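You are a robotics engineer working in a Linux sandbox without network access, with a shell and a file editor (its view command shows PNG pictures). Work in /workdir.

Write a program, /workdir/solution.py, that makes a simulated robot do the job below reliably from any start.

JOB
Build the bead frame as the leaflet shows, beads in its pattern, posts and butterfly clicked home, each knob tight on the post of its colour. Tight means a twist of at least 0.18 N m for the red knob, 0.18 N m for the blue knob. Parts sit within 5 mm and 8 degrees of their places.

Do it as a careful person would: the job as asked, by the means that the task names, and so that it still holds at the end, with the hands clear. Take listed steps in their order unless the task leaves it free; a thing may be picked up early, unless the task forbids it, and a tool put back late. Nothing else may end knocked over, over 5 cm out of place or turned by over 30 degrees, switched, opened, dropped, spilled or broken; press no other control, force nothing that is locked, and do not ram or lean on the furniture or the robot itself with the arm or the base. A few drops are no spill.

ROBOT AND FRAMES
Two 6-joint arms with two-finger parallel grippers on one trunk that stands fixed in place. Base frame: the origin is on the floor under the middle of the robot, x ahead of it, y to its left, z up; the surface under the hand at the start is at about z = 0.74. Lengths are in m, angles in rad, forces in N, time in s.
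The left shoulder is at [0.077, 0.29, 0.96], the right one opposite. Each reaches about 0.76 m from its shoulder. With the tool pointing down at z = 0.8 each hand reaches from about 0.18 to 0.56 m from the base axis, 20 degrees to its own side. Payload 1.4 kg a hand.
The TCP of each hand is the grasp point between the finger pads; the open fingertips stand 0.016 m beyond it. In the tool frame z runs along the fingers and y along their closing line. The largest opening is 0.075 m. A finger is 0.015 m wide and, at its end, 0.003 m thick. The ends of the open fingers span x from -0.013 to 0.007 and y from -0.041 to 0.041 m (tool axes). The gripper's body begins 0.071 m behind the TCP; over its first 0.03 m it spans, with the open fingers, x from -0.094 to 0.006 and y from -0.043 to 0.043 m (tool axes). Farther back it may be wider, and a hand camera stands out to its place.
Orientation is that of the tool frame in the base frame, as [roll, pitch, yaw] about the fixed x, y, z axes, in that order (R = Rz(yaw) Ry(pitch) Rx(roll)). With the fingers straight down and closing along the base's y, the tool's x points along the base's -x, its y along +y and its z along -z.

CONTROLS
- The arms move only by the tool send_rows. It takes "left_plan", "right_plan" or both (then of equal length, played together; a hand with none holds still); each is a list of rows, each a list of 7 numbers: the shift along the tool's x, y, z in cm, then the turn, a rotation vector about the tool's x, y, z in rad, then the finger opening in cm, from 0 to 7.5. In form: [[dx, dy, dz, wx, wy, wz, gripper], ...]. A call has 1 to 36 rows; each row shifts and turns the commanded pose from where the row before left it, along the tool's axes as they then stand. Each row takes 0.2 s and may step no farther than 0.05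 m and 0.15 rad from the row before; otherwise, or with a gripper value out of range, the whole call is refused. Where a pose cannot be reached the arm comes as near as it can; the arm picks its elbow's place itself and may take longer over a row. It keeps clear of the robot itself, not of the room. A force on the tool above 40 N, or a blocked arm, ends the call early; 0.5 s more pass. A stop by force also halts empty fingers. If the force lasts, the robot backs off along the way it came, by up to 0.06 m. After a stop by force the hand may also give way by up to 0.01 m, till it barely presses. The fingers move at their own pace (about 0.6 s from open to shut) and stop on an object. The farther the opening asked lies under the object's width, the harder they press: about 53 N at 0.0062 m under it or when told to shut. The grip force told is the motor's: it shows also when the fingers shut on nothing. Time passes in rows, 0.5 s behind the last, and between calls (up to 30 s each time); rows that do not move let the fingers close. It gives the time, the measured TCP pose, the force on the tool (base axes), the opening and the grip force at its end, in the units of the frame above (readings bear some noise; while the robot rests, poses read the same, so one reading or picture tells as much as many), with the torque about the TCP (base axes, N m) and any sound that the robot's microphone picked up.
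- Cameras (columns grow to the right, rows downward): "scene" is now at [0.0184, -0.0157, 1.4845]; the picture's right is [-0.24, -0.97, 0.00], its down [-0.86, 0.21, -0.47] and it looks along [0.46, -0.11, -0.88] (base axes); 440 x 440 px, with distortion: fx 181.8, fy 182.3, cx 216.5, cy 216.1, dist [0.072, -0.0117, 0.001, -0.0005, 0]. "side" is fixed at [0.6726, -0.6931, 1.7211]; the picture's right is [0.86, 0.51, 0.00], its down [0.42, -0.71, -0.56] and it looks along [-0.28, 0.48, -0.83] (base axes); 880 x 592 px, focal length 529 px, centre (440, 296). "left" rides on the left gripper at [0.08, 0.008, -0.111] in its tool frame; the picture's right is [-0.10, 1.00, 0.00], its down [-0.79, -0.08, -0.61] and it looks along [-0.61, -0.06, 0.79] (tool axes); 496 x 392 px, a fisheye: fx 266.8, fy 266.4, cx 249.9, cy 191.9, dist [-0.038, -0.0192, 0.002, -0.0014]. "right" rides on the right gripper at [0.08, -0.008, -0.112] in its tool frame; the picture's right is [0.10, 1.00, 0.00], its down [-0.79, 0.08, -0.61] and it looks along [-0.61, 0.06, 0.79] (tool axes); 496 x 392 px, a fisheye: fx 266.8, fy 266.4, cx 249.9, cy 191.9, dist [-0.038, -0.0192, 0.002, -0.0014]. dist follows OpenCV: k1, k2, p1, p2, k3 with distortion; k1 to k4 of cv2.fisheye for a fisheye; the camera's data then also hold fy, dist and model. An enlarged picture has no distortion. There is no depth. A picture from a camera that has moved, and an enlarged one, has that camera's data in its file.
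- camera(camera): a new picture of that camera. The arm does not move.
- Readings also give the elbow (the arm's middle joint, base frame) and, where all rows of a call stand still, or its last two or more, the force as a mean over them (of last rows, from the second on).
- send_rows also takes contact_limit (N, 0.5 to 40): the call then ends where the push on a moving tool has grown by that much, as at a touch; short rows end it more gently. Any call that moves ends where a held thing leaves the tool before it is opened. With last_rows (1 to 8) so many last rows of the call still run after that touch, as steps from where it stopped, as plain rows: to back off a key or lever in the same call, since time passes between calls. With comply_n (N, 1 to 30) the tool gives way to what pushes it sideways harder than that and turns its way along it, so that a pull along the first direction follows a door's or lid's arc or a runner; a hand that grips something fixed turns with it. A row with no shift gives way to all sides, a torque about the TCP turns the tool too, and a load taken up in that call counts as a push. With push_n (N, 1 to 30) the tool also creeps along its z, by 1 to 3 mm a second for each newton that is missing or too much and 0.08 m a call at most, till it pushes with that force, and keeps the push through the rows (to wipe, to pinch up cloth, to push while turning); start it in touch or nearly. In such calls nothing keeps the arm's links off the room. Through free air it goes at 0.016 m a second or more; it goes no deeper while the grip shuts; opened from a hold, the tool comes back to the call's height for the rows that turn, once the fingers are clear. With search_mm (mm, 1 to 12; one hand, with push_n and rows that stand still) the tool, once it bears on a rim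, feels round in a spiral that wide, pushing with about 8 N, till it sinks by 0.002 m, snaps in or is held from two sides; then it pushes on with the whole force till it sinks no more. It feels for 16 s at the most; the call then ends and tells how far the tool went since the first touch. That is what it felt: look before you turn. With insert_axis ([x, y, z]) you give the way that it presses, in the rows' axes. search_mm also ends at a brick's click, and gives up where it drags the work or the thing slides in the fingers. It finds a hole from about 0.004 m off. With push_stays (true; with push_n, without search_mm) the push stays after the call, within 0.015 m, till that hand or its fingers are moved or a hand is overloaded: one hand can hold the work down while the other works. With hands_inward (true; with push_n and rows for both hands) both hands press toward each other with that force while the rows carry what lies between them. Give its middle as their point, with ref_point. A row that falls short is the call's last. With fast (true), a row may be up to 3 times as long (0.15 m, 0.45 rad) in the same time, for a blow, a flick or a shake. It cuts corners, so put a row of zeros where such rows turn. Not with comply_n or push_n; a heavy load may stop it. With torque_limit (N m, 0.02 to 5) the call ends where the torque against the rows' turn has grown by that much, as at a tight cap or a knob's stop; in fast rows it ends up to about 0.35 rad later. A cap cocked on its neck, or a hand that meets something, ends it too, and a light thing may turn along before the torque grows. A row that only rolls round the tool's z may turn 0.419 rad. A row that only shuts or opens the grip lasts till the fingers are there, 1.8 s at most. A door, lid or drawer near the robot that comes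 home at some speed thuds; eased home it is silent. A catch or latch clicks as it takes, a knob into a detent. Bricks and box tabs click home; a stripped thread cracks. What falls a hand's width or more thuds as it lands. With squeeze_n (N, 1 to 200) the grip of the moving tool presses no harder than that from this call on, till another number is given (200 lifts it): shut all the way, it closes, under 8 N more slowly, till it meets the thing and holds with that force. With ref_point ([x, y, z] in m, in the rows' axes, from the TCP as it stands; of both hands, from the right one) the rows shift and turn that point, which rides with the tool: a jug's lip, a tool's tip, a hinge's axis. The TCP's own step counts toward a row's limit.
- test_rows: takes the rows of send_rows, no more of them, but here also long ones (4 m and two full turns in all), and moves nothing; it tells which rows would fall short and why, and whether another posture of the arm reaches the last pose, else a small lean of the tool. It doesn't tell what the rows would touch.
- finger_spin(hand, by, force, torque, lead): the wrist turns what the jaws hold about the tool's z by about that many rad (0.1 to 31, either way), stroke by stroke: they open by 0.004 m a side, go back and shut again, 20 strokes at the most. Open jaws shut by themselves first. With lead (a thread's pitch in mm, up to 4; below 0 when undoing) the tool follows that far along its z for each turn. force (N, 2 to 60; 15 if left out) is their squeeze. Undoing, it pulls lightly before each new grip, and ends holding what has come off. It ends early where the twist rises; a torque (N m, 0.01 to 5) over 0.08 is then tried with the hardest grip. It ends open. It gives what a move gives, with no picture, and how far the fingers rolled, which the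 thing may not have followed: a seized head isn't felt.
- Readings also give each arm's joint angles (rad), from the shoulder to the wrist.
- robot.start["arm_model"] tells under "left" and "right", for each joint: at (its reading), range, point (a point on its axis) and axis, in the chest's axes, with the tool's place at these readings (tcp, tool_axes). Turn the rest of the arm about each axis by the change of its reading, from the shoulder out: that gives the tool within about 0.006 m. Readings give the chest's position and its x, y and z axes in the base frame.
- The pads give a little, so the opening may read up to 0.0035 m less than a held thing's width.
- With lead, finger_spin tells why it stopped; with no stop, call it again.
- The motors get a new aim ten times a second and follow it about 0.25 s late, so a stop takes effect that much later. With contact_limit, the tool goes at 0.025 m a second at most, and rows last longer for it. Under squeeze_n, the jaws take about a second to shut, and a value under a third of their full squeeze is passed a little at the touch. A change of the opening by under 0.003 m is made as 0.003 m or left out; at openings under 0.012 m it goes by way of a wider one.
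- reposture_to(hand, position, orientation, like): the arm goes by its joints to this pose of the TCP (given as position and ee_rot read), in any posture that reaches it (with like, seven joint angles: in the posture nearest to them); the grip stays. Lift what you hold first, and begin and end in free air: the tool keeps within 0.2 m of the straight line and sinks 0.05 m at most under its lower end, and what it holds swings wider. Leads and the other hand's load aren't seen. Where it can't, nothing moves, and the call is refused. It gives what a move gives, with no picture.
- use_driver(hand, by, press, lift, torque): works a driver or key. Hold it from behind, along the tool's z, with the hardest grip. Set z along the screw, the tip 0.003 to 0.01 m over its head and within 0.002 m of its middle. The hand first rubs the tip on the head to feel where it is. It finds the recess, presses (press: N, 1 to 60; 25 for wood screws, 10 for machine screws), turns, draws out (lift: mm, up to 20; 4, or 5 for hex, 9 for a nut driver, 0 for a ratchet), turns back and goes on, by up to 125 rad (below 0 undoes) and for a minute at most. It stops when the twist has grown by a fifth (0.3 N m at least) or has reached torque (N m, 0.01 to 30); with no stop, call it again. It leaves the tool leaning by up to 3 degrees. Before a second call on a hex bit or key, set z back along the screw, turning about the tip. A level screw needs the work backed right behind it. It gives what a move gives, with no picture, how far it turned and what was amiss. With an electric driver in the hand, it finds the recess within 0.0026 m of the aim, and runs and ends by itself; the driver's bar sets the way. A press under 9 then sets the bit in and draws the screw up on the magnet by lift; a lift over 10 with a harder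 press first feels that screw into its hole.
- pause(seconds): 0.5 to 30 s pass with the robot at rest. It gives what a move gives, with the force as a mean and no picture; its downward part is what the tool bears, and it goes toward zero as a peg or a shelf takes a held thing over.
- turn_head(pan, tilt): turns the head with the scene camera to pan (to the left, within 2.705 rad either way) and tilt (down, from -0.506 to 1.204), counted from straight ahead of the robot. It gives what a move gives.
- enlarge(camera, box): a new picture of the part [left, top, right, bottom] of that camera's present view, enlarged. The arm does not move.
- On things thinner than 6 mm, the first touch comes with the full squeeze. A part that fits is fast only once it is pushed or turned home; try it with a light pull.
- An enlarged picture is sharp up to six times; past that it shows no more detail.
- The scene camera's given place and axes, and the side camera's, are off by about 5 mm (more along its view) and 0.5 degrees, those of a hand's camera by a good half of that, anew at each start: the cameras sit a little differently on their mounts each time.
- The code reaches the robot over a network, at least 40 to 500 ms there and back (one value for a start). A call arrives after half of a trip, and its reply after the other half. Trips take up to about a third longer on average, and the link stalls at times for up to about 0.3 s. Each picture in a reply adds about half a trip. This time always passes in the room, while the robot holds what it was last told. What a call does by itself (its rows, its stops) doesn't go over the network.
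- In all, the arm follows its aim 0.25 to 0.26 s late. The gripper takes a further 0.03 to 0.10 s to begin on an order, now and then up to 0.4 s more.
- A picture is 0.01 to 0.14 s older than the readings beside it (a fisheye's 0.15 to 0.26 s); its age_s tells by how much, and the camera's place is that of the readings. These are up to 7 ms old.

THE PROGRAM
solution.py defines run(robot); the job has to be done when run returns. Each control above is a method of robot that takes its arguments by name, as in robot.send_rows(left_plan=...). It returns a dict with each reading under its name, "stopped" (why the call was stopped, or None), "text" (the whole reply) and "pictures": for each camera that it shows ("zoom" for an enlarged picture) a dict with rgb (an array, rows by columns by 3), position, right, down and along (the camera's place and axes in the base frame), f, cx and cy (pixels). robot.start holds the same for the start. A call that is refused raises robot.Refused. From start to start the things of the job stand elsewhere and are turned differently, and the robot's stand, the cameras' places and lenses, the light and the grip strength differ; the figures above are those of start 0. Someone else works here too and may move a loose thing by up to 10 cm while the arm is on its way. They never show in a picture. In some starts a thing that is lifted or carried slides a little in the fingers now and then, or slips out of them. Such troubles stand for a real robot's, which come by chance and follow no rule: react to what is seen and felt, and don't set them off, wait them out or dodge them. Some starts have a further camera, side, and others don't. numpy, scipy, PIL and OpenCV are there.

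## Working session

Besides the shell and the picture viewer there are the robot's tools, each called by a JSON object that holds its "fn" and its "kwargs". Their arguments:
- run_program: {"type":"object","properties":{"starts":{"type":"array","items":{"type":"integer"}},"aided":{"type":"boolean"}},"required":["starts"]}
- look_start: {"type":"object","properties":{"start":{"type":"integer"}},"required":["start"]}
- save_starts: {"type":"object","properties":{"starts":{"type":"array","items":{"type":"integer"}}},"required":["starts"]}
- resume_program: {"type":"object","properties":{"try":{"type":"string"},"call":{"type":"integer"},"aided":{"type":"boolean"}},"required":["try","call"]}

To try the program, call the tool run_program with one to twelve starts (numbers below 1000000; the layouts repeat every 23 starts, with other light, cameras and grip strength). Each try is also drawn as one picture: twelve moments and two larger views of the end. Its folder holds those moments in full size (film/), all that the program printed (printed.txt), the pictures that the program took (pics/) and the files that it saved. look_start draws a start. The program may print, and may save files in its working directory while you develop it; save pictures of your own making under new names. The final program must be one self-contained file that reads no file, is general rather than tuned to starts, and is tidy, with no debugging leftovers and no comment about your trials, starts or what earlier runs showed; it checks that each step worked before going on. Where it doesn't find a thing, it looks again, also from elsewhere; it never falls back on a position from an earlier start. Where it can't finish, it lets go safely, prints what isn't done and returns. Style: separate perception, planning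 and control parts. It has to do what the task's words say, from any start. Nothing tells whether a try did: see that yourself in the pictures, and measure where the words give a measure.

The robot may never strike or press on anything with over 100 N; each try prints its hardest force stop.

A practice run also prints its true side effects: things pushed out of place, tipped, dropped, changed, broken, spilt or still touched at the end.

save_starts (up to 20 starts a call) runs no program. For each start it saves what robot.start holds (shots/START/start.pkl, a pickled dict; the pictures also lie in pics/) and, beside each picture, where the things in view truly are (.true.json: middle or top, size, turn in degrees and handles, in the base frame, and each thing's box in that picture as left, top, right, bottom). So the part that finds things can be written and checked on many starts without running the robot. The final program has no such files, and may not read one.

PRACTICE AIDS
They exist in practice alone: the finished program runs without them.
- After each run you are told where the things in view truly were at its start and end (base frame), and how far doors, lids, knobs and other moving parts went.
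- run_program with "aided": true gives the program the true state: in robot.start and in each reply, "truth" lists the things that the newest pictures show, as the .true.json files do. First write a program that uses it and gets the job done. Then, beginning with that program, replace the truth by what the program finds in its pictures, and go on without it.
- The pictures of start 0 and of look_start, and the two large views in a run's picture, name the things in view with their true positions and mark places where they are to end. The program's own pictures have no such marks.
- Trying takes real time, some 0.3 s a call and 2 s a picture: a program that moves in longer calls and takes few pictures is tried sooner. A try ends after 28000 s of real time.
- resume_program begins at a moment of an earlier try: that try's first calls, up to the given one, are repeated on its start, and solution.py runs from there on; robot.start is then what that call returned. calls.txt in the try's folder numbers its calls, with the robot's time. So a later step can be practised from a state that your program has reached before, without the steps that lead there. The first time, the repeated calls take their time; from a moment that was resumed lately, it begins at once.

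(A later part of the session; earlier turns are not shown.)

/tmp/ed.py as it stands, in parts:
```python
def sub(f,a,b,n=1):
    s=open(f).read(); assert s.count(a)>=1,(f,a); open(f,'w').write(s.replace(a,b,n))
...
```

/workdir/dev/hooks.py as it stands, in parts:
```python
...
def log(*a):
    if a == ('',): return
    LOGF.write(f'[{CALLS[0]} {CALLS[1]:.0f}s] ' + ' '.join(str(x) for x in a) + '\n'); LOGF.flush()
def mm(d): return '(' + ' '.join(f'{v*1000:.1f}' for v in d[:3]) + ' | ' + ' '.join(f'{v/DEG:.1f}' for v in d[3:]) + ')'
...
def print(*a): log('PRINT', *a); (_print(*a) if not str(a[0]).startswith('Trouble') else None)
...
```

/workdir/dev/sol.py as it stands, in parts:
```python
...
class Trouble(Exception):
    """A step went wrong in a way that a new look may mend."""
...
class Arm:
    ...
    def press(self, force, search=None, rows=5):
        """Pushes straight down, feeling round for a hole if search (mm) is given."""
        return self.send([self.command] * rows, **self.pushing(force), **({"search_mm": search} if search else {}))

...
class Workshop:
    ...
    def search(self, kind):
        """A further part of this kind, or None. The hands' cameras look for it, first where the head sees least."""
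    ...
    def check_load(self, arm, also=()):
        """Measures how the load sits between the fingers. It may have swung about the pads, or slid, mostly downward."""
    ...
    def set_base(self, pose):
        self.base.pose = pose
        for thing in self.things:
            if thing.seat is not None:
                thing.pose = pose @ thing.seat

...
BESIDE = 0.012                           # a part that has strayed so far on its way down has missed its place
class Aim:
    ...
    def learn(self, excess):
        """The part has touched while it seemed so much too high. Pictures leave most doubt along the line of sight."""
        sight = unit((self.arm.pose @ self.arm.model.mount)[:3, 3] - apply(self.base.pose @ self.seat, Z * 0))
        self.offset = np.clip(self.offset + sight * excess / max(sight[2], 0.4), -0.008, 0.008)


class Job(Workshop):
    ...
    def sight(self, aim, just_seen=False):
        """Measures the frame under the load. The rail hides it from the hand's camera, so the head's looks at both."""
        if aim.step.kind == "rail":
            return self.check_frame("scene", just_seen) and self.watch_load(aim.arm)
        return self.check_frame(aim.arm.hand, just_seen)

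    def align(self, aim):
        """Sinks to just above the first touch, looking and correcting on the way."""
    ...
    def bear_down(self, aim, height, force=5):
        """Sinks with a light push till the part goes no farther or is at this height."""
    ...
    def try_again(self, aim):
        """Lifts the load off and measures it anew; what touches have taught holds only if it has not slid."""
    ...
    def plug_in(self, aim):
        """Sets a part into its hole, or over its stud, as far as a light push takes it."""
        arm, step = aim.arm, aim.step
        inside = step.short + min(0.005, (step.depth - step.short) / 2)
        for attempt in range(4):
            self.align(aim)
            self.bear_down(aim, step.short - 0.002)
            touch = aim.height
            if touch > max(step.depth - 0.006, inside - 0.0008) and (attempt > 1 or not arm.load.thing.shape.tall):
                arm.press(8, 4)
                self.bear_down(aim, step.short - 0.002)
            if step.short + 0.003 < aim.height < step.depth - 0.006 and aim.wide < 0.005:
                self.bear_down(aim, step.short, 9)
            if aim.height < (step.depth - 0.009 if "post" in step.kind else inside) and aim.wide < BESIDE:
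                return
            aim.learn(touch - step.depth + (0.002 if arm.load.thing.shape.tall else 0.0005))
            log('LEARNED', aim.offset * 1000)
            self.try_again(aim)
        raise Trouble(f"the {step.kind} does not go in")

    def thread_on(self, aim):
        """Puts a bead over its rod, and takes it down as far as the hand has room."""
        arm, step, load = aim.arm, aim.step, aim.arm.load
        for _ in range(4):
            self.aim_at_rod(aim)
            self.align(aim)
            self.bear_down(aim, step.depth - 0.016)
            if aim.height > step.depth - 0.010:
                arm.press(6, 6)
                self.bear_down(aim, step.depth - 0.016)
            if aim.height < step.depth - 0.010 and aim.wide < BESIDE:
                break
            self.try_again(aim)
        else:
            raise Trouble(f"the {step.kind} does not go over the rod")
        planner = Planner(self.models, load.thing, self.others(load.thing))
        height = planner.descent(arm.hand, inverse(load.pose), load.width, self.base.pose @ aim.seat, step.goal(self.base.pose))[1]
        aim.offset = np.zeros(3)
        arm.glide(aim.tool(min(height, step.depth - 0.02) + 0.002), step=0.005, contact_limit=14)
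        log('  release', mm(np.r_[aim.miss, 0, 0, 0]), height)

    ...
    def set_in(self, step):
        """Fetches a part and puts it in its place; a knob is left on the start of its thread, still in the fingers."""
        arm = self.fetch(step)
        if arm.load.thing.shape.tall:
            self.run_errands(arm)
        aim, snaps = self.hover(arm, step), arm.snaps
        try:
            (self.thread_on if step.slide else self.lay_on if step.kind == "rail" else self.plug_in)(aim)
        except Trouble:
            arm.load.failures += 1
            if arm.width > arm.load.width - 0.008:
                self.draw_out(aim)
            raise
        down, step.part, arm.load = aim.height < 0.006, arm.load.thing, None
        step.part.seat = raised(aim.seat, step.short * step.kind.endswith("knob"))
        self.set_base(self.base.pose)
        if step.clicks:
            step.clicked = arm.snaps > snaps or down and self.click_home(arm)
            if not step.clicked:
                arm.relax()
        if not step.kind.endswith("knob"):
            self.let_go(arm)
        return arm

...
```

```bash
cd /workdir; cat > /tmp/kn.py <<'E'
import re,glob,sys
for f in sorted(glob.glob('runs/04[4-8]_*/log.txt')):
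    L=open(f).read().split('\n')
    cur=None
    for l in L:
        m=re.search(r'BUILD \d+ (.*)',l)
        if m:
            if cur and cur[1]: print(f[5:-8],cur[0][:4],' '.join(cur[1]))
            cur=(m.group(1),[]) if 'knob' in m.group(1) else None
        if cur:
            m=re.search(r'bear \(([-\d.]+) ([-\d.]+) ([-\d.]+)',l)
            if m: cur[1].append('b'+m.group(3))
            if 'search_mm' in l: cur[1].append('S')
            m=re.search(r'stroke ([-\d.]+)',l)
            if m and sum(x[0]=='s' for x in cur[1])<3: cur[1].append('s'+m.group(1))
            if 'LEARNED' in l: cur[1].append('LEARN')
            if 'Trouble' in l: cur[1].append('TROUBLE')
    if cur and cur[1]: print(f[5:-8],cur[0][:4],' '.join(cur[1]))
E
python3 /tmp/kn.py | cut -c1-130
```

```text
047_start152 red  b7.2 b6.9 s7.5 s7.41 s6.69
047_start152 blue b11.7 b7.2 b7.2 s7.5 s7.63 s6.69
047_start154 red  b10.5 b10.5 S b4.7 s7.5 s6.29 s6.24
047_start154 blue b6.9 b5.6 b5.3 s7.5 s7.96 s7.97
047_start156 red  b12.2 b12.2 S b7.6 s7.5 s8.71 s8.46
047_start156 blue b8.5 b8.5 s7.5 s8.42 s8.15
047_start157 red  b6.4 b6.2 s7.5 s7.05 s6.65
047_start157 blue b12.5 b12.2 S b7.3 s7.5 s8.68 s8.75
047_start159 red  b11.3 b11.2 S b6.5 s7.5 s7.19 s7.27
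047_start159 blue b6.4 b6.3 s7.5 s8.14 s7.63
047_start160 red  b7.6 b5.8 b5.9 s7.5 s5.21 s4.34
047_start160 blue b13.0 b12.8 S b12.3 LEARN b12.9 b12.4 S b4.8 s7.5 s8.37 s7.89
047_start161 red  b8.4 b8.4 s7.5 s9.72 s9.73 TROUBLE
047_start161 red  s1.5
047_start161 blue b9.2 b5.0 b5.0 s7.5 s7.0 s6.54
047_start167 red  b11.5 b11.6 S b6.4 s7.5 s6.01 s5.77
047_start167 blue b10.2 b5.8 b5.5 s7.5 s7.19 s6.46
047_start168 red  b10.4 b10.3 S b4.5 s7.5 s7.59 s6.58
047_start168 blue b9.9 b6.8 b6.6 s7.5 s7.5 s7.15
048_start154 red  b7.4 b4.9 b4.9 s7.5 s6.24 s5.62
048_start154 blue b6.7 b6.2 s7.5 s7.15 s6.04
048_start158 red  b6.9 b6.9 s7.5 s7.6 s7.03
048_start158 blue b6.9 b6.9 s7.5 s6.46 s5.94
048_start169 red  b8.1 b7.6 s7.5 s7.83 s7.84
048_start169 blue b9.7 b7.2 b6.6 s7.5 s8.17 s8.0
048_start171 red  b11.6 b10.9 S b3.3 s7.5 s7.8 s7.51
048_start171 blue b10.3 b10.5 S b9.4 s7.5 s8.21 TROUBLE
048_start171 blue TROUBLE
048_start171 blue TROUBLE
048_start171 blue TROUBLE
048_start171 blue TROUBLE
048_start171 blue TROUBLE
048_start185 red  b6.7 b5.6 b5.4 s7.5 s6.26 s5.57
048_start185 blue b6.4 b4.5 b4.5 s7.5 s5.87 s5.07
048_start186 red  b8.6 b6.0 b6.0 s7.5 s7.96 s7.5
048_start186 blue b10.5 b5.7 b5.5 s7.5 s6.84 s6.16
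048_start187 red  b6.5 b6.3 s7.5 s7.85 s7.63
048_start187 blue b7.2 b6.4 s7.5 s8.77 s8.17
048_start188 red  b11.8 b11.9 S b11.1 LEARN b11.4 b11.2 S b10.4 LEARN b12.7 b12.3 S b4.0 s7.5 s8.27 s8.55
048_start188 blue b6.4 b6.1 s7.5 s5.98 s5.08
048_start189 red  b7.7 b7.6 s7.5 s6.8 s6.03
048_start189 blue b6.2 b6.0 s7.5 s7.28 s6.45
048_start193 red  b7.5 b7.2 s7.5 s6.41 s5.93
048_start193 blue b7.3 b5.9 b5.9 s7.5 s6.65 s5.65
048_start195 red  b11.7 b10.7 S b6.2 s7.5 s7.63 s7.25
048_start195 blue b8.3 b6.9 b6.9 s7.5 s5.97 s4.99
048_start196 red  b7.0 b5.6 b5.6 s7.5 s6.04 s5.18
048_start196 blue b7.0 b7.1 s7.5 s7.0 s7.16
```

```bash
cd /workdir; cat > /tmp/se.py <<'E'
import re,glob,sys
for f in sorted(glob.glob('runs/04[6-8]_*/log.txt')):
    L=open(f).read().split('\n')
    kind=None
    for i,l in enumerate(L):
        m=re.search(r'BUILD \d+ (.*)',l)
        if m: kind=m.group(1)
        if 'search_mm' in l:
            t=lambda s:int(re.search(r' (\d+)s\]',s).group(1))
            b=[re.search(r'bear \(([^|]*)\|',x) for x in L[i-1:i+4]]
            nxt=' '.join(x for x in L[i+1:i+6] if 'LEARN' in x)
            print(f[5:-8],kind,t(l)-t(L[i-1]),'s',[x.group(1) for x in b if x][:3:1],l.split('w 0.')[1][5:].replace('the right tool went since the first touch','').replace('the left tool went since the first touch','')[:120],'LEARN' if nxt else '')
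E
python3 /tmp/se.py | cut -c1-220
```

```text
047_start154 red knob 17 s ['0.5 -0.1 10.5 ', '-1.5 0.1 4.7 '] : [-0.0014, -0.0003, -0.0052] 
047_start154 butterfly 17 s ['0.1 -0.4 8.4 ', '-1.1 1.6 7.6 ', '-1.1 1.7 7.6 '] : [0.0005, -0.0003, 0.0001] LEARN
047_start154 butterfly 17 s ['0.2 0.5 12.3 ', '0.1 1.2 12.4 '] : [0.0005, -0.0001, -0.0002] LEARN
047_start154 butterfly 17 s ['-1.8 0.9 14.1 ', '-1.7 1.5 14.1 '] : [0.0002, -0.0003, -0.0002] LEARN
047_start154 butterfly 17 s ['-0.8 -0.0 14.4 ', '-2.4 1.9 13.6 '] : [0.0003, -0.0002, -0.0002] LEARN
047_start154 butterfly 17 s ['0.7 0.2 9.0 ', '1.2 0.0 8.3 '] : [0.0005, -0.0004, 0.0001] LEARN
047_start156 red knob 17 s ['0.5 -0.3 12.2 ', '-3.6 1.3 7.6 '] : [-0.0025, 0.0017, -0.0044] 
047_start156 butterfly 17 s ['0.6 0.2 14.5 ', '-0.4 1.7 13.7 '] : [0.0002, 0.0, -0.0001] LEARN
047_start156 butterfly 17 s ['-0.0 0.6 13.5 ', '-0.8 1.9 13.4 '] : [0.0001, -0.0002, -0.0001] LEARN
047_start156 butterfly 17 s ['0.0 0.3 12.7 ', '-0.6 1.4 12.7 '] : [0.0001, 0.0, -0.0001] LEARN
047_start156 butterfly 17 s ['-0.6 0.7 8.1 ', '0.3 0.6 7.2 ', '0.3 0.7 7.5 '] : [0.0002, -0.0002, 0.0001] LEARN
047_start156 butterfly 3 s ['-0.3 -0.6 12.5 ', '-2.0 -0.9 4.0 ', '-1.9 -1.2 3.0 '] : [-0.0008, -0.0013, -0.0087] / stopped in row 5 (right hand): it sank and bears again, or is held from two sides; the c 
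047_start157 blue knob 16 s ['0.4 0.7 12.2 ', '2.9 0.7 7.3 '] : [0.0023, 0.0, -0.0046] 
047_start158 rail 17 s ['0.7 1.7 44.3 ', '1.7 1.4 42.7 '] : [0.0005, -0.0001, -0.0011] LEARN
047_start158 rail 5 s ['-0.1 -7.3 34.3 ', '-0.6 -6.5 26.4 '] : [0.0001, 0.0006, -0.0078] / stopped in row 5 (right hand): it sank and bears again, or is held from two sides; the com LEARN
047_start158 rail 11 s ['-1.1 -0.1 45.3 ', '-5.1 1.9 29.4 ', '-5.0 1.9 29.3 '] : [-0.0053, 0.0022, -0.0156] / stopped in row 5 (right hand): it sank and bears again, or is held from two sides; the co LEARN
047_start159 red knob 3 s ['0.4 0.6 11.2 ', '-1.0 2.3 6.5 '] : [-0.0011, 0.001, -0.0052] / stopped in row 5 (right hand): it sank and bears again, or is held from two sides; the com 
047_start159 butterfly 3 s ['0.8 0.2 8.8 ', '1.9 -1.5 -0.1 '] : [-0.0004, -0.0008, -0.0089] / stopped in row 5 (right hand): it sank and bears again, or is held from two sides; the c 
047_start160 blue knob 17 s ['0.0 1.0 12.8 ', '1.4 -0.3 12.3 '] : [0.0, 0.0, -0.0003] LEARN
047_start160 blue knob 18 s ['-0.6 0.4 12.4 ', '-0.3 1.5 4.8 '] : [0.0002, 0.0002, -0.0033] 
047_start160 butterfly 17 s ['-1.0 0.1 13.0 ', '-2.1 1.2 12.9 '] : [0.0004, -0.0004, -0.0001] LEARN
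047_start160 butterfly 17 s ['-0.5 0.5 14.2 ', '-1.3 2.0 14.4 '] : [0.0004, 0.0, -0.0001] LEARN
047_start160 butterfly 17 s ['-0.6 -0.5 13.9 ', '-1.9 1.0 12.9 '] : [0.0007, -0.0003, -0.0001] LEARN
047_start161 ball 9 s ['1.9 4.7 135.9 ', '0.1 1.3 50.7 '] he right tool went since the first touch: [-0.0025, -0.0036, -0.0842] 
047_start161 butterfly 18 s ['1.4 0.3 8.5 ', '1.7 0.5 8.0 '] he right tool went since the first touch: [0.0001, 0.0, 0.0001] LEARN
047_start167 red knob 11 s ['0.2 -0.3 11.6 ', '-1.5 0.3 6.4 '] he left tool went since the first touch: [-0.0019, 0.0003, -0.0054] / stopped in row 5 (left hand): it sank and bears ag 
047_start167 butterfly 4 s ['-0.0 0.1 9.4 ', '1.4 0.2 -0.0 ', '1.4 0.2 -0.0 '] : [0.0009, 0.0006, -0.0087] / stopped in row 5 (right hand): it sank and bears again, or is held from two sides; the com 
047_start168 ball 17 s ['4.3 4.8 66.6 ', '-1.5 6.4 66.0 '] : [-0.0063, 0.0013, -0.0001] 
047_start168 red knob 17 s ['1.2 0.7 10.3 ', '-2.2 1.2 4.5 '] : [-0.0022, 0.0003, -0.0055] 
048_start169 ball 14 s ['2.4 -0.7 100.6 ', '-2.5 -3.3 31.6 '] : [-0.0047, -0.002, -0.0637] 
048_start171 red knob 18 s ['-0.9 -0.7 10.9 ', '-0.7 -1.1 3.3 '] : [0.0001, -0.0001, -0.0034] 
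048_start171 blue knob 17 s ['-0.0 -0.4 10.5 ', '-0.5 -1.5 9.4 '] : [0.0003, 0.0, -0.0004] 
048_start185 drum 8 s ['8.3 -6.3 64.3 ', '9.7 -6.2 -2.5 '] : [-0.0021, 0.0024, -0.0675] / stopped in row 5 (left hand): it sank and bears again, or is held from two sides; the com 
048_start188 drum 6 s ['7.2 -6.2 64.9 ', '9.0 -4.4 -1.6 '] : [-0.0014, 0.002, -0.0673] / stopped in row 5 (left hand): it sank and bears again, or is held from two sides; the comm 
048_start188 red knob 17 s ['0.1 0.5 11.9 ', '0.7 0.7 11.1 '] : [0.0003, -0.0003, -0.0001] LEARN
048_start188 red knob 17 s ['0.2 0.0 11.2 ', '0.6 0.0 10.4 '] : [0.0004, -0.0002, -0.0002] LEARN
048_start188 red knob 17 s ['-0.4 0.5 12.3 ', '-1.4 -0.2 4.0 '] : [-0.0011, 0.0009, -0.0078] 
048_start195 red knob 17 s ['0.3 -0.2 10.7 ', '0.8 1.8 6.2 '] : [0.0005, 0.0005, -0.0006] 
048_start196 ball 11 s ['6.1 6.0 99.8 ', '0.1 2.7 9.5 '] : [-0.0061, -0.0043, -0.0844] 
048_start196 ball 7 s ['-1.0 -7.0 66.0 ', '-2.2 -4.6 -1.8 '] : [0.0002, 0.0044, -0.0678] / stopped in row 5 (left hand): it sank and bears again, or is held from two sides; the comm 
```

```bash
cd /workdir; for s in 154 158 169 185 186 187 188 189 193 195 196; do echo "== $s"; awk '/BUILD/{k=$0; sub(/.*BUILD/,"",k)} /PRINT|rake |press_home|reclaim|LEARNED|SLID|Trace|Error|thud|search $/{print $0 "   <" k}' runs/048_start$s/log.txt | cut -c1-150; done
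```

```text
== 154
[1539 2017s] PRINT The bead frame is built.   < 17 butterfly
== 158
[713 909s] LEARNED [-1.0687 -0.0575  1.4899]   < 12 red post
[1458 1868s] PRINT The bead frame is built.   < 17 butterfly
== 169
[1398 1765s] PRINT Trouble: a pose is out of the right arm's reach.   < 17 butterfly
[1488 1872s] PRINT The bead frame is built.   < 17 butterfly
== 185
[372 485s] LEARNED [ 3.6213  1.85   -5.3784]   < 2 rod
[457 565s] PRINT Trouble: the cube is not where it was seen.   < 4 cube
[872 1026s] LEARNED [-0.0979  1.1844 -1.966 ]   < 13 blue post
[1680 1971s] PRINT The bead frame is built.   < 17 butterfly
== 186
[1277 1482s] PRINT The bead frame is built.   < 17 butterfly
== 187
[1624 2022s] PRINT The bead frame is built.   < 17 butterfly
== 188
[816 1047s] PRINT Trouble: the rail has slipped out of the right hand.   < 14 rail
[921 1178s] LEARNED [-0.0647  0.202   0.4198]   < 15 red knob
[948 1217s] LEARNED [-0.0231  0.0769  0.1521]   < 15 red knob
[1562 2056s] PRINT The bead frame is built.   < 17 butterfly
== 189
[1485 2019s] PRINT The bead frame is built.   < 17 butterfly
== 193
[266 362s]   rake cube [0.757 0.147 0.758] 66 [-0.0242 -0.0547  0.1241] [-0.0729  0.033  -0.    ]   < 0 rod
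[281 376s] PRINT Trouble: the cube has not come along.   < 0 rod
[651 706s]   rake cube [0.704 0.193 0.76 ] 44 [ 0.0313 -0.0124  0.0403] [-0.0744  0.0295 -0.    ]   < 9 cube
[1489 1632s] PRINT The bead frame is built.   < 17 butterfly
== 195
[84 132s] search    <
[690 873s]   rake drum [0.739 0.282 0.759] 56 [ 0.0357 -0.0009  0.0415] [-0.08    0.0021 -0.    ]   < 10 drum
[967 1141s]   rake red knob [ 0.773 -0.416  0.751] 59 [0.0306 0.0015 0.0375] [-0.0799 -0.004  -0.    ]   < 15 red knob
[1690 2010s] PRINT The bead frame is built.   < 17 butterfly
== 196
[500 629s] PRINT Trouble: the ball is not where it was seen.   < 7 ball
[1499 1812s] PRINT The bead frame is built.   < 17 butterfly
```

```bash
cd /workdir; sed -n '/^def building_sites/,$p' src/f_planning.py
```

```text
def building_sites(models, base, things, table):
    """Poses for the base from which the arms can do every step, the best first, each with the things in its way."""
    others = [thing for thing in things if thing is not base]
    poses = np.array([flat(x, y, yaw * DEG) for yaw in (90, 75, 105, 60, 120) for x in np.arange(0.28, 0.401, 0.01)
                      for y in np.arange(-0.34, 0.341, 0.015)])
    poses = poses @ turn(Z * np.pi * (base.pose[1, 0] < 0))
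    floor = Floor(others, table)
    room, edge = floor.room(base.shape, poses)
    fixed = np.array([thing.kind in ("stand", "leaflet") or thing.kind in STAND_DEPTH for thing in others])
    in_way = (room < np.where(fixed, 0.015, 0.020)) | (floor.room(SHAPES["rail"], poses)[0] < 0.06) & ~fixed
    posts = reaches(models, apply(poses, np.outer(list(POST_PLACES.values()), X)))
    rods = reaches(models, apply(poses, np.outer(ROD_PLACES, X))).max(1)
    costs = in_way.sum(1) + 2 * np.abs(poses[:, 0, 0]) + 30 * np.clip(posts.min(2).max(1) - 0.325, 0, 1)
    costs += 40 * np.clip(0.035 - edge, 0, 1) + 40 * np.clip(0.05 - room[:, fixed].min(1), 0, 1)
    for thing in others:
        taking = reaches(models, thing.centre)
        placing = posts.max(1) if "post" in thing.kind else rods
        if thing.kind not in ("stand", "leaflet") and "knob" not in thing.kind:
            effort = 5 * np.clip(taking - 0.55, 0, 1) + 5 * np.clip(placing - 0.42, 0, 1)
            costs += np.minimum(np.where((taking < 0.68) & (placing < 0.60), effort, np.inf).min(1), 1.5 + 3 * (thing.kind in STAND_DEPTH))
    costs[(edge < 0.012) | (in_way & fixed).any(1) | (posts.min(2).max(1) > KNOB_REACH) | (posts.min((1, 2)) < 0.22)] = np.inf
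    return [(poses[i], [thing for thing, hit in zip(others, in_way[i]) if hit]) for i in np.argsort(costs) if costs[i] < np.inf]


def hemmed_in(models, thing, others, built):
    """Whether the built parts will make it much harder to take the thing from where it lies."""
    if np.linalg.norm(thing.centre - built[0].centre) > 0.3:
        return False
    now, later = (Planner(models, thing, others + more).transfer(Goal([thing.pose], 0.0)) for more in ([], built))
    return bool(now) and (not later or later.cost > now.cost + 3)


def setting_down(shape, pose, tipped):
    """The goal of leaving a part at this pose; tipped, a squat one may also be let go aslant, to fall flat by itself."""
    poses = pose @ shape.twins
    if tipped and shape.radius < 0.035:
        tips = [frame(shape.centre) @ turn(axis * angle * DEG) @ frame(-shape.centre) for axis in (X, Y) for angle in (-22, 22)]
        poses = np.vstack([poses] + [poses @ tip for tip in tips])
        poses[:, 2, 3] += TABLE - apply(poses, shape.corners)[..., 2].min(1)
    return Goal(poses, 0.02, 0.008 * (tipped or lean(pose) > 1))


def settled(shape, pose):
    """The pose in which a part comes to rest when it is let go on the table at this one."""
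    ups = np.array([twin[:3, :3] @ rest[2, :3] for rest in shape.rests for twin in shape.twins])
    up = pose[:3, :3] @ ups[np.argmax(ups @ pose[2, :3])]
    axis = np.cross(up, Z)
    pose = frame(apply(pose, shape.centre)) @ turn(axis / np.sinc(np.arccos(min(up[2], 1)) / np.pi)) @ frame(axes=pose[:3, :3]) @ frame(-shape.centre)
    return raised(pose, TABLE - apply(pose, shape.corners)[:, 2].min())


def stopover(models, thing, others, table, goal, keep_clear=()):
    """A transfer to a free place on the table from which the thing can go on to the goal, or at least nearer to that."""
    shape, planner = thing.shape, Planner(models, thing, others)
    floor = Floor(others + list(keep_clear), table)
    places = np.array([(x, y) for x in np.arange(0.22, 0.62, 0.02) for y in np.arange(-0.8, 0.6, 0.02)])
    tall = np.array([apply(other.pose, other.shape.corners)[:, 2].max() > TABLE + 0.06 or other in keep_clear
                     for other in floor.things])
    target = reaches(models, goal.poses[0, :3, 3])
    beyond = 100 * (target - KNOB_REACH) if goal.slant < 0.1 else 10 * (target - 0.47)
    onward = (8 * np.abs(reaches(models, places) - 0.34) + np.maximum(beyond, 0)).min(1)
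    giving = (8 * np.clip(reaches(models, places) - 0.42, 0, 1) + 100 * (reaches(models, places) > 0.66) + 20 * np.clip(
        reaches(models, thing.centre) - max(0.6, reaches(models, thing.centre).min()), 0, 1)).min(1)
    fallback, righted = None, False
    for rest in sorted((rest for rest in shape.rests if lean(rest) < lean(thing.pose) + 0.5 or len(shape.rests) == 1), key=lean):
        round_ = lean(rest) < 0.1 and shape.order > 4
        yaws = np.arange(0, 360 / shape.order if lean(rest) < 0.1 else 360, 30) * DEG
        options = []
        for yaw in yaws[:1] if round_ else yaws:
            poses = np.array([shift(*place) for place in places]) @ flat(0, 0, yaw) @ rest
            room, edge = floor.room(shape, poses)
            costs = onward + giving + np.linalg.norm(places - thing.centre[:2], axis=1)
            costs += 60 * np.clip(np.where(tall, 0.075, 0.04) - room, 0, 1).max(1) + 50 * np.clip(0.06 - edge, 0, 1)
            costs[(room < np.where(tall, 0.03, 0.02)).any(1) | (edge < 0.015)] = np.inf
            for _ in range(8):
                options.append((costs.min(), poses[np.argmin(costs)]))
                costs[np.linalg.norm(places - places[np.argmin(costs)], axis=1) < 0.05] = np.inf
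        for cost, pose in sorted(options, key=lambda option: option[0])[:16]:
            tipped = abs(abs(rest[2, 2]) - abs(thing.pose[2, 2])) > 0.5
            if plan := cost < 50 and planner.transfer(setting_down(shape, pose, tipped), effort=80):
                then = Planner(models, Thing(thing.kind, settled(shape, plan.end)), others + list(keep_clear))
                upright = setting_down(shape, flat(*then.thing.centre[:2], 0), True)
                if then.transfer(goal, effort=80) or not righted and shape.radius < 0.05 and lean(rest) > 1 and then.transfer(upright, effort=80):
                    return plan
                fallback, righted = fallback or plan, righted or lean(rest) < 0.1
    return fallback or None


def resting_place(models, hand, load, others, table):
    """A free place on the table where the hand can put what it holds, at worst just as it is held; or None."""
    shape, floor, options = load.thing.shape, Floor(others, table), []
    as_held = frame(axes=load.thing.pose[:3, :3]) @ frame(-shape.centre)
    as_held = raised(as_held, -apply(as_held, shape.corners)[:, 2].min())
    places = np.array([(x, y) for x in np.arange(0.22, 0.62, 0.02) for y in np.arange(-0.8, 0.6, 0.02)])
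    places = places[np.abs(models[hand].reach(places) - 0.38) < 0.15]
    for rest, yaw in itertools.product(shape.rests + [as_held], np.arange(0, 360, 30) * DEG):
        poses = np.array([shift(*place) for place in places]) @ flat(0, 0, yaw) @ rest
        room, edge = floor.room(shape, poses)
        costs = 5 * np.abs(models[hand].reach(places) - 0.36) + 60 * np.clip(0.07 - np.minimum(room.min(1), edge), 0, 1)
        costs += (20 if rest is as_held else 3 * lean(rest)) + RANDOM.uniform(0, 0.2, len(costs))
        options += [(costs[i], poses[i]) for i in np.argsort(costs)[:12:4] if min(room[i].min(), edge[i]) > 0.015]
    planner = Planner(models, load.thing, others)
    for _, pose in sorted(options, key=lambda option: option[0]):
        end = planner.best_end(hand, inverse(load.pose), load.width, Goal(pose @ shape.twins, 0.03, 0.022))
        if end is not None:
            return end
    return None


def finger_strokes(thing, length, azimuth, hooks):
    """Costs and tool poses with which shut fingers draw the thing nearer by its far rim.

    Rolled on its side, the hand can lie flatter and so reach farther than it can for a grasp.
    The hook is how far the fingertips get below the rim; short of the rim, they press on the top.
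    """
    corners = apply(thing.pose, thing.shape.solids[0].corners if thing.shape.bar else thing.shape.corners) - thing.centre
    outward = flat(0, 0, azimuth)[:3, 0]
    steps = np.linspace(0, length + 0.005, 7)
    for hook, slant, roll in itertools.product(hooks, np.arange(44, 70, 3) * DEG, np.array([90, -90, 105, -105, 75, -75]) * DEG):
        slope = 83 * DEG - slant
        rim = corners[np.argmax(corners @ (outward * np.sin(slope) + Z * np.cos(slope)))]
        start = thing.centre + outward * (rim @ outward + hook / np.tan(slope)) + Z * (rim[2] + 0.003 - max(hook, 0.005))
        tools = np.tile(np.eye(4), (len(steps), 1, 1))
        tools[:, :3, :3] = spins(2, azimuth) @ spins(1, 1.5 * steps - slant) @ DOWN @ spins(2, roll)
        tools[:, :3, 3] = start - np.outer(steps, outward)
        yield slant ** 2 - 200 * hook + 3 * abs(np.cos(roll)), tools @ shift(z=-FINGERTIP)


def stick_strokes(thing, length, azimuth, load):
    """Costs and tool poses with which the foot of a tall load, leaning outward, draws the thing nearer."""
    far = (apply(inverse(flat(*thing.centre[:2], azimuth)) @ thing.pose, thing.shape.corners)).max(0)
    axis = load.pose[:3, 2] * np.sign(load.pose[2, 2])
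    for tilt in np.arange(0, 41, 5) * DEG:
        tool = frame(axes=spins(1, -np.arctan2(axis[0], axis[2]) - tilt) @ DOWN)
        points = apply(tool @ load.pose, np.vstack([load.thing.shape.skin, load.thing.shape.corners]))
        points, tool = points + Z * (lift := 0.006 - points[:, 2].min()), raised(tool, lift)
        foot = points[points[:, 2] < far[2] + 0.004]
        tool = shift(far[0] + 0.008 - foot[:, 0].min(), -(foot[:, 1].min() + foot[:, 1].max()) / 2) @ tool
        yield 3 * abs(tilt - 0.3), np.array([flat(*thing.centre[:2], azimuth) @ shift(-step) @ tool
                                             for step in np.linspace(0, length + 0.008, 7)])


def rake(model, thing, others, load=None, hooks=(0.009, 0.006, 0.003, 0.0, -0.002, -0.004), slack=0.2):
    """The tool's poses as a hand, empty or with a tall load, comes down and rakes a thing, and the thing's way.

    A far thing is drawn nearer; a long bar that lies against the robot is pushed away from it.
    From the first and the last of the poses the hand's camera sees the thing.
    """
    floor, options, above = Floor(others, None), [], 0.055 if load else 0.03
    room = Room(model, others, load.width, (load.thing, load.pose)) if load else Room(model, others, 0.0)
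    for length, swerve in itertools.product((0.08, 0.06, 0.04), np.array([0, 12, -12, 24, -24]) * DEG):
        azimuth = np.arctan2(*(thing.centre - shoulder(model.hand))[1::-1]) + swerve
        if thing.shape.bar and thing.centre[0] < 0.3:
            azimuth = heading(thing.pose) + np.pi / 2 * np.sign(thing.pose[1, 0])
        way = -length * flat(0, 0, azimuth)[:3, 0]
        if floor.distances_to(thing.shape, np.array([frame(way * share) @ thing.pose for share in (0.5, 0.75, 1)])).min() > 0.010:
            strokes = stick_strokes(thing, length, azimuth, load) if load else finger_strokes(thing, length, azimuth, hooks)
            options += [(cost - 25 * length + abs(swerve), tools, way) for cost, tools in strokes]
    for _, tools, way in sorted(options, key=lambda option: option[0]):
        if model.slack(model.solve(tools)).min() > (slack if load else 0.06) and all(
                room.clearance_at(some).min() > 0.005 for some in (tools[::6], tools[1:6], raised(tools[::6], above))):
            tools = [raised(tools[0], above * share) for share in (1, 0.7, 0.4, 0.2)] + [*tools, raised(tools[-1], above)]
            if not load:
                return np.array(tools), way
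            for aside in (frame(side * unit(np.cross(way, Z))) for side in (0.06, -0.06)):
                if all(room.clearance_at(between(tool, aside @ tool, 4)).min() > 0.005 for tool in (tools[0], tools[-1])):
                    return np.array([aside @ tools[0], *tools, aside @ tools[-1]]), way
    return None


def beyond_fingers(model, thing, others):
    """Whether a small thing lies so far off that even fingertips cannot hook it, once the rods and posts are gone."""
    low = [other for other in others if not other.shape.tall or other.kind == "leaflet"]
    return thing.shape.radius < 0.05 and model.reach(thing.centre) > 0.67 and not rake(model, thing, low, hooks=(0.005,))


def errand(models, hand, stick, thing, others, goal):
    """A transfer of a tall part to its goal by a grasp that lets it rake the far thing nearer on the way; or None."""
    for slant in np.array([20, 30, 40, 50]) * DEG:
        planner = Planner(models, stick, others + [thing])
        tools = stick.pose @ planner.grasps
        planner.costs[(tools[:, 2, 0] > -np.sin(slant - 0.02)) | (tools[:, 2, 3] < TABLE + 0.11)] = np.inf
        plan = planner.transfer(goal, [hand])
        if plan and rake(models[hand], thing, others, Load(stick, inverse(plan.grasp), plan.width), slack=0.22):
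            return plan
    return None


def lookouts(room, points, things, count, farthest=0.45):
    """Varied postures in the open from which the hand's camera sees most of the points."""
    target = points.mean(0)
    joints = RANDOM.uniform((-1.2, -0.2, 0.8, 0.2, 1.2, -1.5), (1.2, 1.3, 2.2, 1.4, 1.95, 1.5), (6000, 6))
    tools = room.model.tool(joints)
    cameras = tools @ room.model.mount
    rays = target - cameras[:, :3, 3]
    distances = np.linalg.norm(rays, axis=1)
    good = ((unit(rays) * cameras[:, :3, 2]).sum(1) > np.cos(32 * DEG)) & (unit(rays)[:, 2] < -0.5) & (distances > 0.16)
    good &= (tools[:, 2, 2] < -0.6) & (tools[:, 0, 3] > 0.2)
    good = np.flatnonzero(good & (distances < max(farthest, np.min(distances[good], initial=9) + 0.1)))[:250]
    good = good[room.clearance(joints[good]) > room.margin + 0.005] if len(good) else good
    hand, shares = gripper_solids(WIDEST), []
    for i in good:
        seen = unit(apply(inverse(cameras[i]), points))[:, 2] > np.cos(42 * DEG)
        shares.append((seen & ~hidden(cameras[i, :3, 3], points, [(tools[i], s) for s in hand] + bodies_of(things))).mean())
    chosen, shares = [], np.array(shares)
    while len(chosen) < count and shares.max(initial=0) > 0.3:
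        apart = np.min([np.linalg.norm((joints[good] - other) * (1, 1, 1, 1, 1, 0.5), axis=1) for other in chosen], 0) if chosen else 0
        best = np.argmax((2 * np.minimum(shares, 0.8) - 2 * distances[good] + np.minimum(apart, 1.0)) - 9 * (shares <= 0.3))
        chosen.append(joints[good[best]])
        shares[best] = 0
    return chosen


def showing_pose(room, tool, load, things, base, head):
    """A pose near the tool's in which the cameras see the load against a background of another colour."""
    options, model = [], room.model
    for along, across in itertools.product((0, 0.05, -0.05)[:1 + 2 * ("post" in load.thing.kind)], (0, 0.04, -0.04, 0.065, -0.065)):
        pose = frame(base[:3, :2] @ (along, across)) @ tool
        if room.clearance_at(between(tool, pose, 6)).min() > 0.008:
            views = [blank_view(pose @ model.mount, [(pose, solid) for solid in gripper_solids(load.width)])]
            views += [blank_view(head, arm_bodies(model, model.solve(pose), load.width))] * int(load.thing.shape.tall)
            bodies, merit = Thing(load.thing.kind, pose @ load.pose).bodies(), 0
            foot = min(apply(place, solid.corners)[:, 2].min() for place, solid in bodies) + TENON * ("post" in load.thing.kind)
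            for view in views:
                heights = outline(view, bodies, bodies_of(things) + view.blinds)[0][:, 2]
                merit += np.sqrt(len(heights) + 5 * (heights < foot + 0.02).sum())
            options.append((merit * (1 - np.hypot(along, across)), pose))
    return max(options, key=lambda option: option[0], default=(0, tool))[1]
```

```bash
cd /workdir; cat dev/hooks.py | head -150; cat dev/ed.py; cat build.sh
```

```text
# ---------------- dev hooks (not part of the final program) ----------------
import pickle, time, traceback, base64, zlib
from PIL import Image
np.set_printoptions(precision=4, suppress=True, linewidth=200)
LOGF = open('log.txt', 'w'); CALLS = [0, 0.0]; VIEWS = []
def log(*a):
    if a == ('',): return
    LOGF.write(f'[{CALLS[0]} {CALLS[1]:.0f}s] ' + ' '.join(str(x) for x in a) + '\n'); LOGF.flush()
def mm(d): return '(' + ' '.join(f'{v*1000:.1f}' for v in d[:3]) + ' | ' + ' '.join(f'{v/DEG:.1f}' for v in d[3:]) + ')'
class Spy:
    def __init__(s, r): s.__dict__['r'] = r
    def __getattr__(s, n):
        f = getattr(s.r, n)
        if n in ('start', 'Refused'): return f
        def g(**k):
            r = f(**k); CALLS[0] += 1; CALLS[1] = r.get('t', CALLS[1])
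            if 'truth' in r: watch(r['truth'])
            extra = [l for l in r['text'].split('\n') if l and not l.startswith(('left', 'right', 't:', 'chest', 'head', 'stops so far'))]
            opts = {a: b for a, b in k.items() if not a.endswith('_plan') and a != 'insert_axis'}
            if n not in ('enlarge', 'camera', 'turn_head') and (extra or r['stopped']):
                h = k.get('hand') or ('left' if 'left_plan' in k else 'right')
                log('  call', n, h, opts, 'F', r.get(h + '_ft_force'), 'w', r.get(h + '_width'), ' / '.join(extra)[:420])
            return r
        return g
_fit = fit_outline; QUIET = [False]
def overlay(view, solids, poses):
    im = np.ascontiguousarray(np.clip(view.rgb, 0, 255).astype(np.uint8))
    for pose, col in poses:
        for s in solids:
            if view.local(apply(pose, s.corners))[:, 2].min() > 0.01:
                cv2.polylines(im, [np.round(np.clip(view.silhouette(pose, s), -3000, 3000) * 8).astype(np.int32)], True, col, 1, cv2.LINE_AA, 3)
    return im
def kind_of(solids):
    return next((k for k, s in SHAPES.items() if solids[0] is s.solids[0]), '?')
def keep(view, tag, **k):
    VIEWS.append(dict(tag=tag, rgb=np.clip(view.raw, 0, 255).astype(np.uint8), focal=view.focal, middle=view.middle, pose=view.pose, **k))
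    pickle.dump(VIEWS, open('views.pkl', 'wb'))
_vinit = View.__init__
def vinit(s, rgb, *a, **k): _vinit(s, rgb, *a, **k); s.raw = rgb
View.__init__ = vinit
def traced(cls, *names):
    for n in names:
        def wrap(f, n=n):
            def g(s, *a, **k):
                log(n, *[getattr(x, 'kind', getattr(x, 'hand', '')) for x in a]); return f(s, *a, **k)
            return g
        setattr(cls, n, wrap(getattr(cls, n)))
def checkpoint(w, tag=''):
    class P(pickle.Pickler):
        def persistent_id(s, o):
            if isinstance(o, Spy): return 'robot'
            if isinstance(o, Shape): return next(k for k, v in SHAPES.items() if v is o)
            if isinstance(o, type) and o.__name__ in globals(): return 'class ' + o.__name__
    import io
    for l in w.cameras.lenses.values(): l['rgb'] = np.zeros(l['rgb'].shape[:2] + (0,), np.uint8)
    f = io.BytesIO(); P(f, 2).dump(w); open(f'ck{CALLS[0]:04d}.pkl', 'wb').write(f.getvalue()); log('CHECKPOINT', tag)
def restore(robot, blob, call):
    import io
    class U(pickle.Unpickler):
        def persistent_load(s, k): return robot if k == 'robot' else globals()[k[6:]] if k.startswith('class ') else SHAPES[k]
    CALLS[0] = call
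    return U(io.BytesIO(zlib.decompress(base64.b64decode(blob)))).load()
def snap(w, name, points, pad, tag):
    v = w.cameras.look(name, points, pad); Image.fromarray(np.clip(v.raw, 0, 255).astype(np.uint8)).save(f's{CALLS[0]:04d}_{tag}.jpg', quality=90); return v
_locate = locate
def locate(views, solids, pose, doubt, others=(), turns=(0,)):
    f = _locate(views, solids, pose, doubt, others, turns); k = kind_of(solids)
    log('  fit', k, len(views), mm(difference(f.pose, pose)), f'sup {f.support:.2f} mer {f.merit:.2f} n {f.seen:.0f}')
    pics(f'f{CALLS[0]:04d}_{k.replace(" ", "")}.jpg', [overlay(v, solids, [(pose, (255, 0, 255)), (f.pose, (0, 255, 255))]) for v in views])
    return f
def pics(name, ims):
    h = max(i.shape[0] for i in ims); Image.fromarray(np.hstack([np.pad(i, ((0, h - i.shape[0]), (0, 0), (0, 0))) for i in ims])).save(name, quality=85)
RESUME = None
TRACEF = open('trace.txt', 'w'); _finish = Arm.finish
def finish(s, reply, options):
    r = read_pose(reply, s.hand)
    TRACEF.write(f"[{CALLS[0]}] {s.hand} at {r[:3,3].round(4)} read-cmd {mm(difference(r, s.command))} trim {mm(s.trim)} F {reply[s.hand+'_ft_force']} M {reply[s.hand+'_moment']} w {reply[s.hand+'_width']} {'PUSH' if 'push_n' in options else ''} {'STOP' if reply['stopped'] else ''}\n"); TRACEF.flush()
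    return _finish(s, reply, options)
Arm.finish = finish
_refine = Workshop.refine
def refine(s, name, solids, *a, **k):
    global fit_outline
    def logged(views, solids, pose, doubt, others, reach, start):
        f = _fit(views, solids, pose, doubt, others, reach, start); kind = kind_of(solids)
        log('  refine', kind, len(views), mm(difference(f.pose, start)), f'sup {f.support:.2f} mer {f.merit:.2f} n {f.seen:.0f} z {f.pose[2,3]:.4f}')
        pics(f'r{CALLS[0]:04d}_{kind.replace(" ", "")}.jpg', [overlay(v, solids, [(f.pose, (0, 255, 255))]) for v in views])
        return f
    fit_outline = logged
    try: return _refine(s, name, solids, *a, **k)
    finally: fit_outline = _fit
Workshop.refine = refine
def side_snap(w, points, tag, pad=0.0):
    if not hasattr(side_snap, 'p'): side_snap.p = w.robot.camera(camera='side')['pictures']['side']
    p = side_snap.p; v = View(p['rgb'], p['f'], (p['cx'], p['cy']), given_pose(p)); px = v.pixels(points)
    c = (px.min(0)+px.max(0))/2; h = max(np.ptp(px, axis=0).max()/2, 40)
    z = w.robot.enlarge(camera='side', box=[int(x) for x in (*c-h, *c+h)])['pictures']['zoom']
    Image.fromarray(z['rgb']).save(f's{CALLS[0]:04d}_{tag}.jpg', quality=92)
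TRUTH = {}
def watch(things):
    for name in {t['name'] for t in things}:
        for t in (t for t in things if t['name'] == name):
            c = np.array(t['centre']); known = TRUTH.setdefault(name, [])
            if not any(np.linalg.norm(c - k) < 0.004 for k in known):
                known.append(c)
                if CALLS[0] > 30: log('    truth', name, t['centre'], 'yaw', t.get('yaw'), 'tilt', t.get('tilt'))
_measure = Workshop.measure; LOOKS = []; _look = Cameras.look
def look(s, *a, **k):
    v = _look(s, *a, **k); v.call = CALLS[0]; LOOKS[:] = [v]; return v
Cameras.look = look
DUMP = open('fits.pkl', 'wb')
def plain(bodies): return [(p, (s.corners.astype(np.float32), s.colour)) for p, s in bodies]
_locate2 = locate
def locate(views, solids, pose, doubt, others=(), turns=(0,)):
    f = _locate2(views, solids, pose, doubt, others, turns)
    if hasattr(views[0], 'call'):
        corners = apply(pose, np.vstack([s.bounds for s in solids]))
        near = [b for b in others if any(v.near([b], corners, 60) for v in views)]
        pickle.dump(dict(kind=kind_of(solids), views=[(v.call, v.focal, v.middle, v.pose, plain(v.blinds)) for v in views], solids=None if kind_of(solids) != 'base' or len(solids) == 3 else plain([(0, s) for s in solids]),
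                         pose=pose, doubt=doubt, others=plain(near), turns=turns, fit=f.pose, merit=f.merit, support=f.support), DUMP); DUMP.flush()
    return f
_print = print
def print(*a): log('PRINT', *a); (_print(*a) if not str(a[0]).startswith('Trouble') else None)
_cal = Workshop.calibrate
def calibrate(s, count):
    _cal(s, count); log('  calibrated', len(s.cameras.calibration.sightings), *[(h, (m.errors[:6] / DEG).round(1).tolist(), (m.shift * 1000).round().tolist()) for h, m in s.models.items()])
    if count == 3: checkpoint(s, 'ready')
Workshop.calibrate = calibrate
_build = Job.build
def build(s, step):
    log('BUILD', s.done, step.kind); _build(s, step); s.done += 1; checkpoint(s, 'built %d' % s.done); s.done -= 1
Job.build = build
traced(Workshop, 'take', 'rake_into_reach', 'put_down', 'recover', 'look_again', 'calibrate')
traced(Job, 'hover', 'set_up_base', 'empty_hand', 'press_home', 'reclaim')
traced(Workshop, 'make_sure', 'search', 'spot')
_la = Workshop.look_again
def look_again(s):
    old = list(s.things); _la(s)
    log('  gone', [(t.kind, t.centre.round(3).tolist()) for t in old if t not in s.things], 'new', [(t.kind, t.centre.round(3).tolist(), round(lean(t.pose) / DEG), round(t.merit, 2)) for t in s.things if t not in old],
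        'missing', [k for k, n in KIT.items() if sum(t.kind == k for t in s.things) < n], 'base', s.base.pose[:2, 3], round(heading(s.base.pose) / DEG, 1))
    top = LAST_TOP[0]; im = np.ascontiguousarray(np.clip(top.rgb, 0, 255).astype(np.uint8))
    for b in bodies_of(s.things): cv2.polylines(im, [np.round(np.clip(top.silhouette(*b), -3000, 3000) * 8).astype(np.int32)], True, (0, 255, 255), 1, cv2.LINE_AA, 3)
    Image.fromarray(im).save(f't{CALLS[0]:04d}_top.jpg', quality=88)
Workshop.look_again = look_again
LAST_TOP = [None]; _top_view = top_view
def top_view(*a, **k): LAST_TOP[0] = _top_view(*a, **k); return LAST_TOP[0]
_take = Workshop.take
def take(s, plan):
    t = plan.thing.pose @ plan.grasp
    log('  plan', plan.hand, plan.thing.kind, plan.thing.centre.round(3), 'slant', round(np.arccos(-t[2, 2]) / DEG), 'cost', round(plan.cost, 1), 'to', plan.end[:3, 3].round(3)); return _take(s, plan)
Workshop.take = take
def sub(f,a,b,n=1):
    s=open(f).read(); assert s.count(a)>=1,(f,a); open(f,'w').write(s.replace(a,b,n))
def between(f,a,b,new):
    s=open(f).read(); i=s.index(a); j=s.index(b,i) if b else len(s); open(f,'w').write(s[:i]+new+s[j:])
A,B,C,D,E,P,G,H,J=['/workdir/src/'+n+'.py' for n in 'a_geometry b_parts c_robot d_vision e_survey f_planning g_control h_workshop i_job'.split()]
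#!/bin/bash
# ./build.sh [dev files] [runs/X/ckNNNN.pkl]: joins src/*.py into solution.py (and dev/sol.py for offline tests)
cd /workdir
python3 - "$@" <<'PY'
import sys,glob,base64,zlib
s='\n\n'.join(open(f).read().rstrip('\n')+'\n' for f in sorted(glob.glob('src/*.py')))
open('dev/sol.py','w').write(s)
if not sys.argv[1:]: s=''.join(l for l in s.splitlines(True) if not l.lstrip().startswith('log('))
if sys.argv[1:]!=['-n']:
    for f in sys.argv[1:]:
        if f.endswith('.pkl'): s+=f"\nRESUME=({base64.b64encode(zlib.compress(open(f,'rb').read()))!r},{int(f[-8:-4])})\n"
        else: s+='\n\n'+open(f).read()
    open('solution.py','w').write(s)
    compile(s,'solution.py','exec')
PY
```

```bash
cd /workdir/dev; cat > /tmp/e1.py <<'E'
from ed import *
sub(J,'''        inside = step.short + min(0.005, (step.depth - step.short) / 2)
''','''        inside = step.short + min(0.005, (step.depth - step.short) / 2)
''')
sub(J,'''        """Sets a part into its hole, or over its stud, as far as a light push takes it."""''','''        """Sets a part into its hole, as far as a light push takes it."""''')
sub(J,'''    def thread_on(self, aim):''','''    def seen_miss(self, aim):
        """The miss as the hand's camera sees it; the readings are off by what the arm gives under a push."""
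        before = self.base.pose
        self.check_load(aim.arm)
        self.sight(aim, True)
        miss = aim.miss
        self.set_base(before)
        log('  seen', mm(np.r_[miss, 0, 0, 0]))
        return miss

    def put_on_stud(self, aim):
        """Sets a knob over the end of its stud. It sinks so little there that it takes a look to tell."""
        arm, step = aim.arm, aim.step
        for _ in range(5):
            self.align(aim)
            for search in (0, 4):
                if search:
                    arm.press(8, search)
                self.bear_down(aim, step.short - 0.002)
                miss = self.seen_miss(aim)
                if miss[2] < (step.short + step.depth) / 2 and np.linalg.norm(miss[:2]) < BESIDE / 2:
                    return
            aim.learn(np.clip(miss[2] - step.depth, -0.002, 0.002))
            log('LEARNED', aim.offset * 1000)
            self.try_again(aim)
        raise Trouble(f"the {step.kind} does not go on its stud")

    def thread_on(self, aim):''')
sub(J,'''        try:
            (self.thread_on if step.slide else self.lay_on if step.kind == "rail" else self.plug_in)(aim)
''','''        ways = {"rail": self.lay_on, "red knob": self.put_on_stud, "blue knob": self.put_on_stud}
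        try:
            ways.get(step.kind, self.thread_on if step.slide else self.plug_in)(aim)
''')
E
PYTHONPATH=.:$PYTHONPATH python3 /tmp/e1.py; cd ..; sed -n '/^def run/,$p' dev/hooks.py; tail -30 dev/hooks.py | grep -n RESUME; ./build.sh dev/hooks.py runs/048_start171/ck0878.pkl; grep -n "CHECKPOINT" runs/048_start171/log.txt | tail -3
```

```text
def run(robot):
    t0 = time.time()
    try:
        if RESUME:
            job = restore(Spy(robot), *RESUME)
            for t in job.things: t.__dict__.setdefault('faint', False)
            if 'patch' in globals(): patch(job)
            try:
                for step in job.steps[job.done:]:
                    job.persist(job.build, step); job.done += 1
            except Trouble as trouble: print('Giving up', trouble)
            job.wind_up()
        else: _run(Spy(robot))
    except Exception:
        log(traceback.format_exc()); _print(traceback.format_exc()[-400:])
    log('real', round(time.time() - t0), 'cpu', round(time.process_time()))
18:        if RESUME:
19:            job = restore(Spy(robot), *RESUME)
477:[829 944s] CHECKPOINT built 14
508:[878 984s] CHECKPOINT built 15
573:[1172 1368s] CHECKPOINT built 16
```

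```bash
cd /workdir; ./build.sh dev/hooks.py runs/048_start171/ck1172.pkl
```

```text
(no output)
```

{"fn": "resume_program", "kwargs": {"try": "048_start171", "call": 1172}}

```text
start 171: the program ran to its end; ended at 1763 s after 351 calls; force stops 0; side effects: none; picture: runs/049_start171/film.png
truly, at the start (base frame, m): frame base middle [0.479, -0.146, 0.762], turned -93.0 degrees; wooden rod middle [0.451, 0.241, 0.827], turned -171.0 degrees; wooden rod middle [0.461, 0.177, 0.827], turned -171.0 degrees; wooden rod middle [0.472, 0.113, 0.827], turned -171.0 degrees; ball bead middle [0.346, 0.067, 0.757], turned 172.0 degrees; ball bead middle [0.347, 0.319, 0.757], turned -75.0 degrees; ball bead middle [0.241, 0.111, 0.757], turned 87.0 degrees; cube bead middle [0.267, 0.006, 0.757], turned -138.0 degrees; cube bead middle [0.421, 0.35, 0.757], turned -49.0 degrees; cube bead middle [0.327, 0.159, 0.757], turned 106.0 degrees; drum bead middle [0.322, -0.087, 0.757], turned -134.0 degrees; drum bead middle [0.252, 0.275, 0.757], turned 118.0 degrees; drum bead middle [0.242, 0.2, 0.757], turned -115.0 degrees; top rail middle [0.297, -0.394, 0.754], turned -85.0 degrees; red post middle [0.481, -0.444, 0.843], turned -91.0 degrees; red knob middle [0.574, -0.514, 0.75], turned 59.0 degrees
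truly, at the end (base frame, m): frame base middle [0.301, -0.342, 0.762], turned -95.0 degrees; wooden rod middle [0.296, -0.406, 0.842], turned -177.0 degrees; wooden rod middle [0.301, -0.342, 0.842], turned 54.0 degrees; wooden rod middle [0.306, -0.278, 0.842], turned 51.0 degrees; ball bead middle [0.307, -0.278, 0.801], turned 102.0 degrees; ball bead middle [0.297, -0.406, 0.871], turned -93.0 degrees; ball bead middle [0.301, -0.343, 0.836], turned 175.0 degrees; cube bead middle [0.297, -0.406, 0.836], turned 85.0 degrees; cube bead middle [0.306, -0.278, 0.871], turned -94.0 degrees; cube bead middle [0.301, -0.341, 0.801], turned -95.0 degrees; drum bead middle [0.296, -0.406, 0.801], turned 27.0 degrees; drum bead middle [0.307, -0.277, 0.836], turned -168.0 degrees; drum bead middle [0.302, -0.342, 0.871], turned -33.0 degrees; top rail middle [0.301, -0.341, 0.926], turned -95.0 degrees; red post middle [0.312, -0.207, 0.858], turned -5.0 degrees; red knob middle [0.312, -0.207, 0.951], turned -101.0 degrees
The bead frame is built.
```

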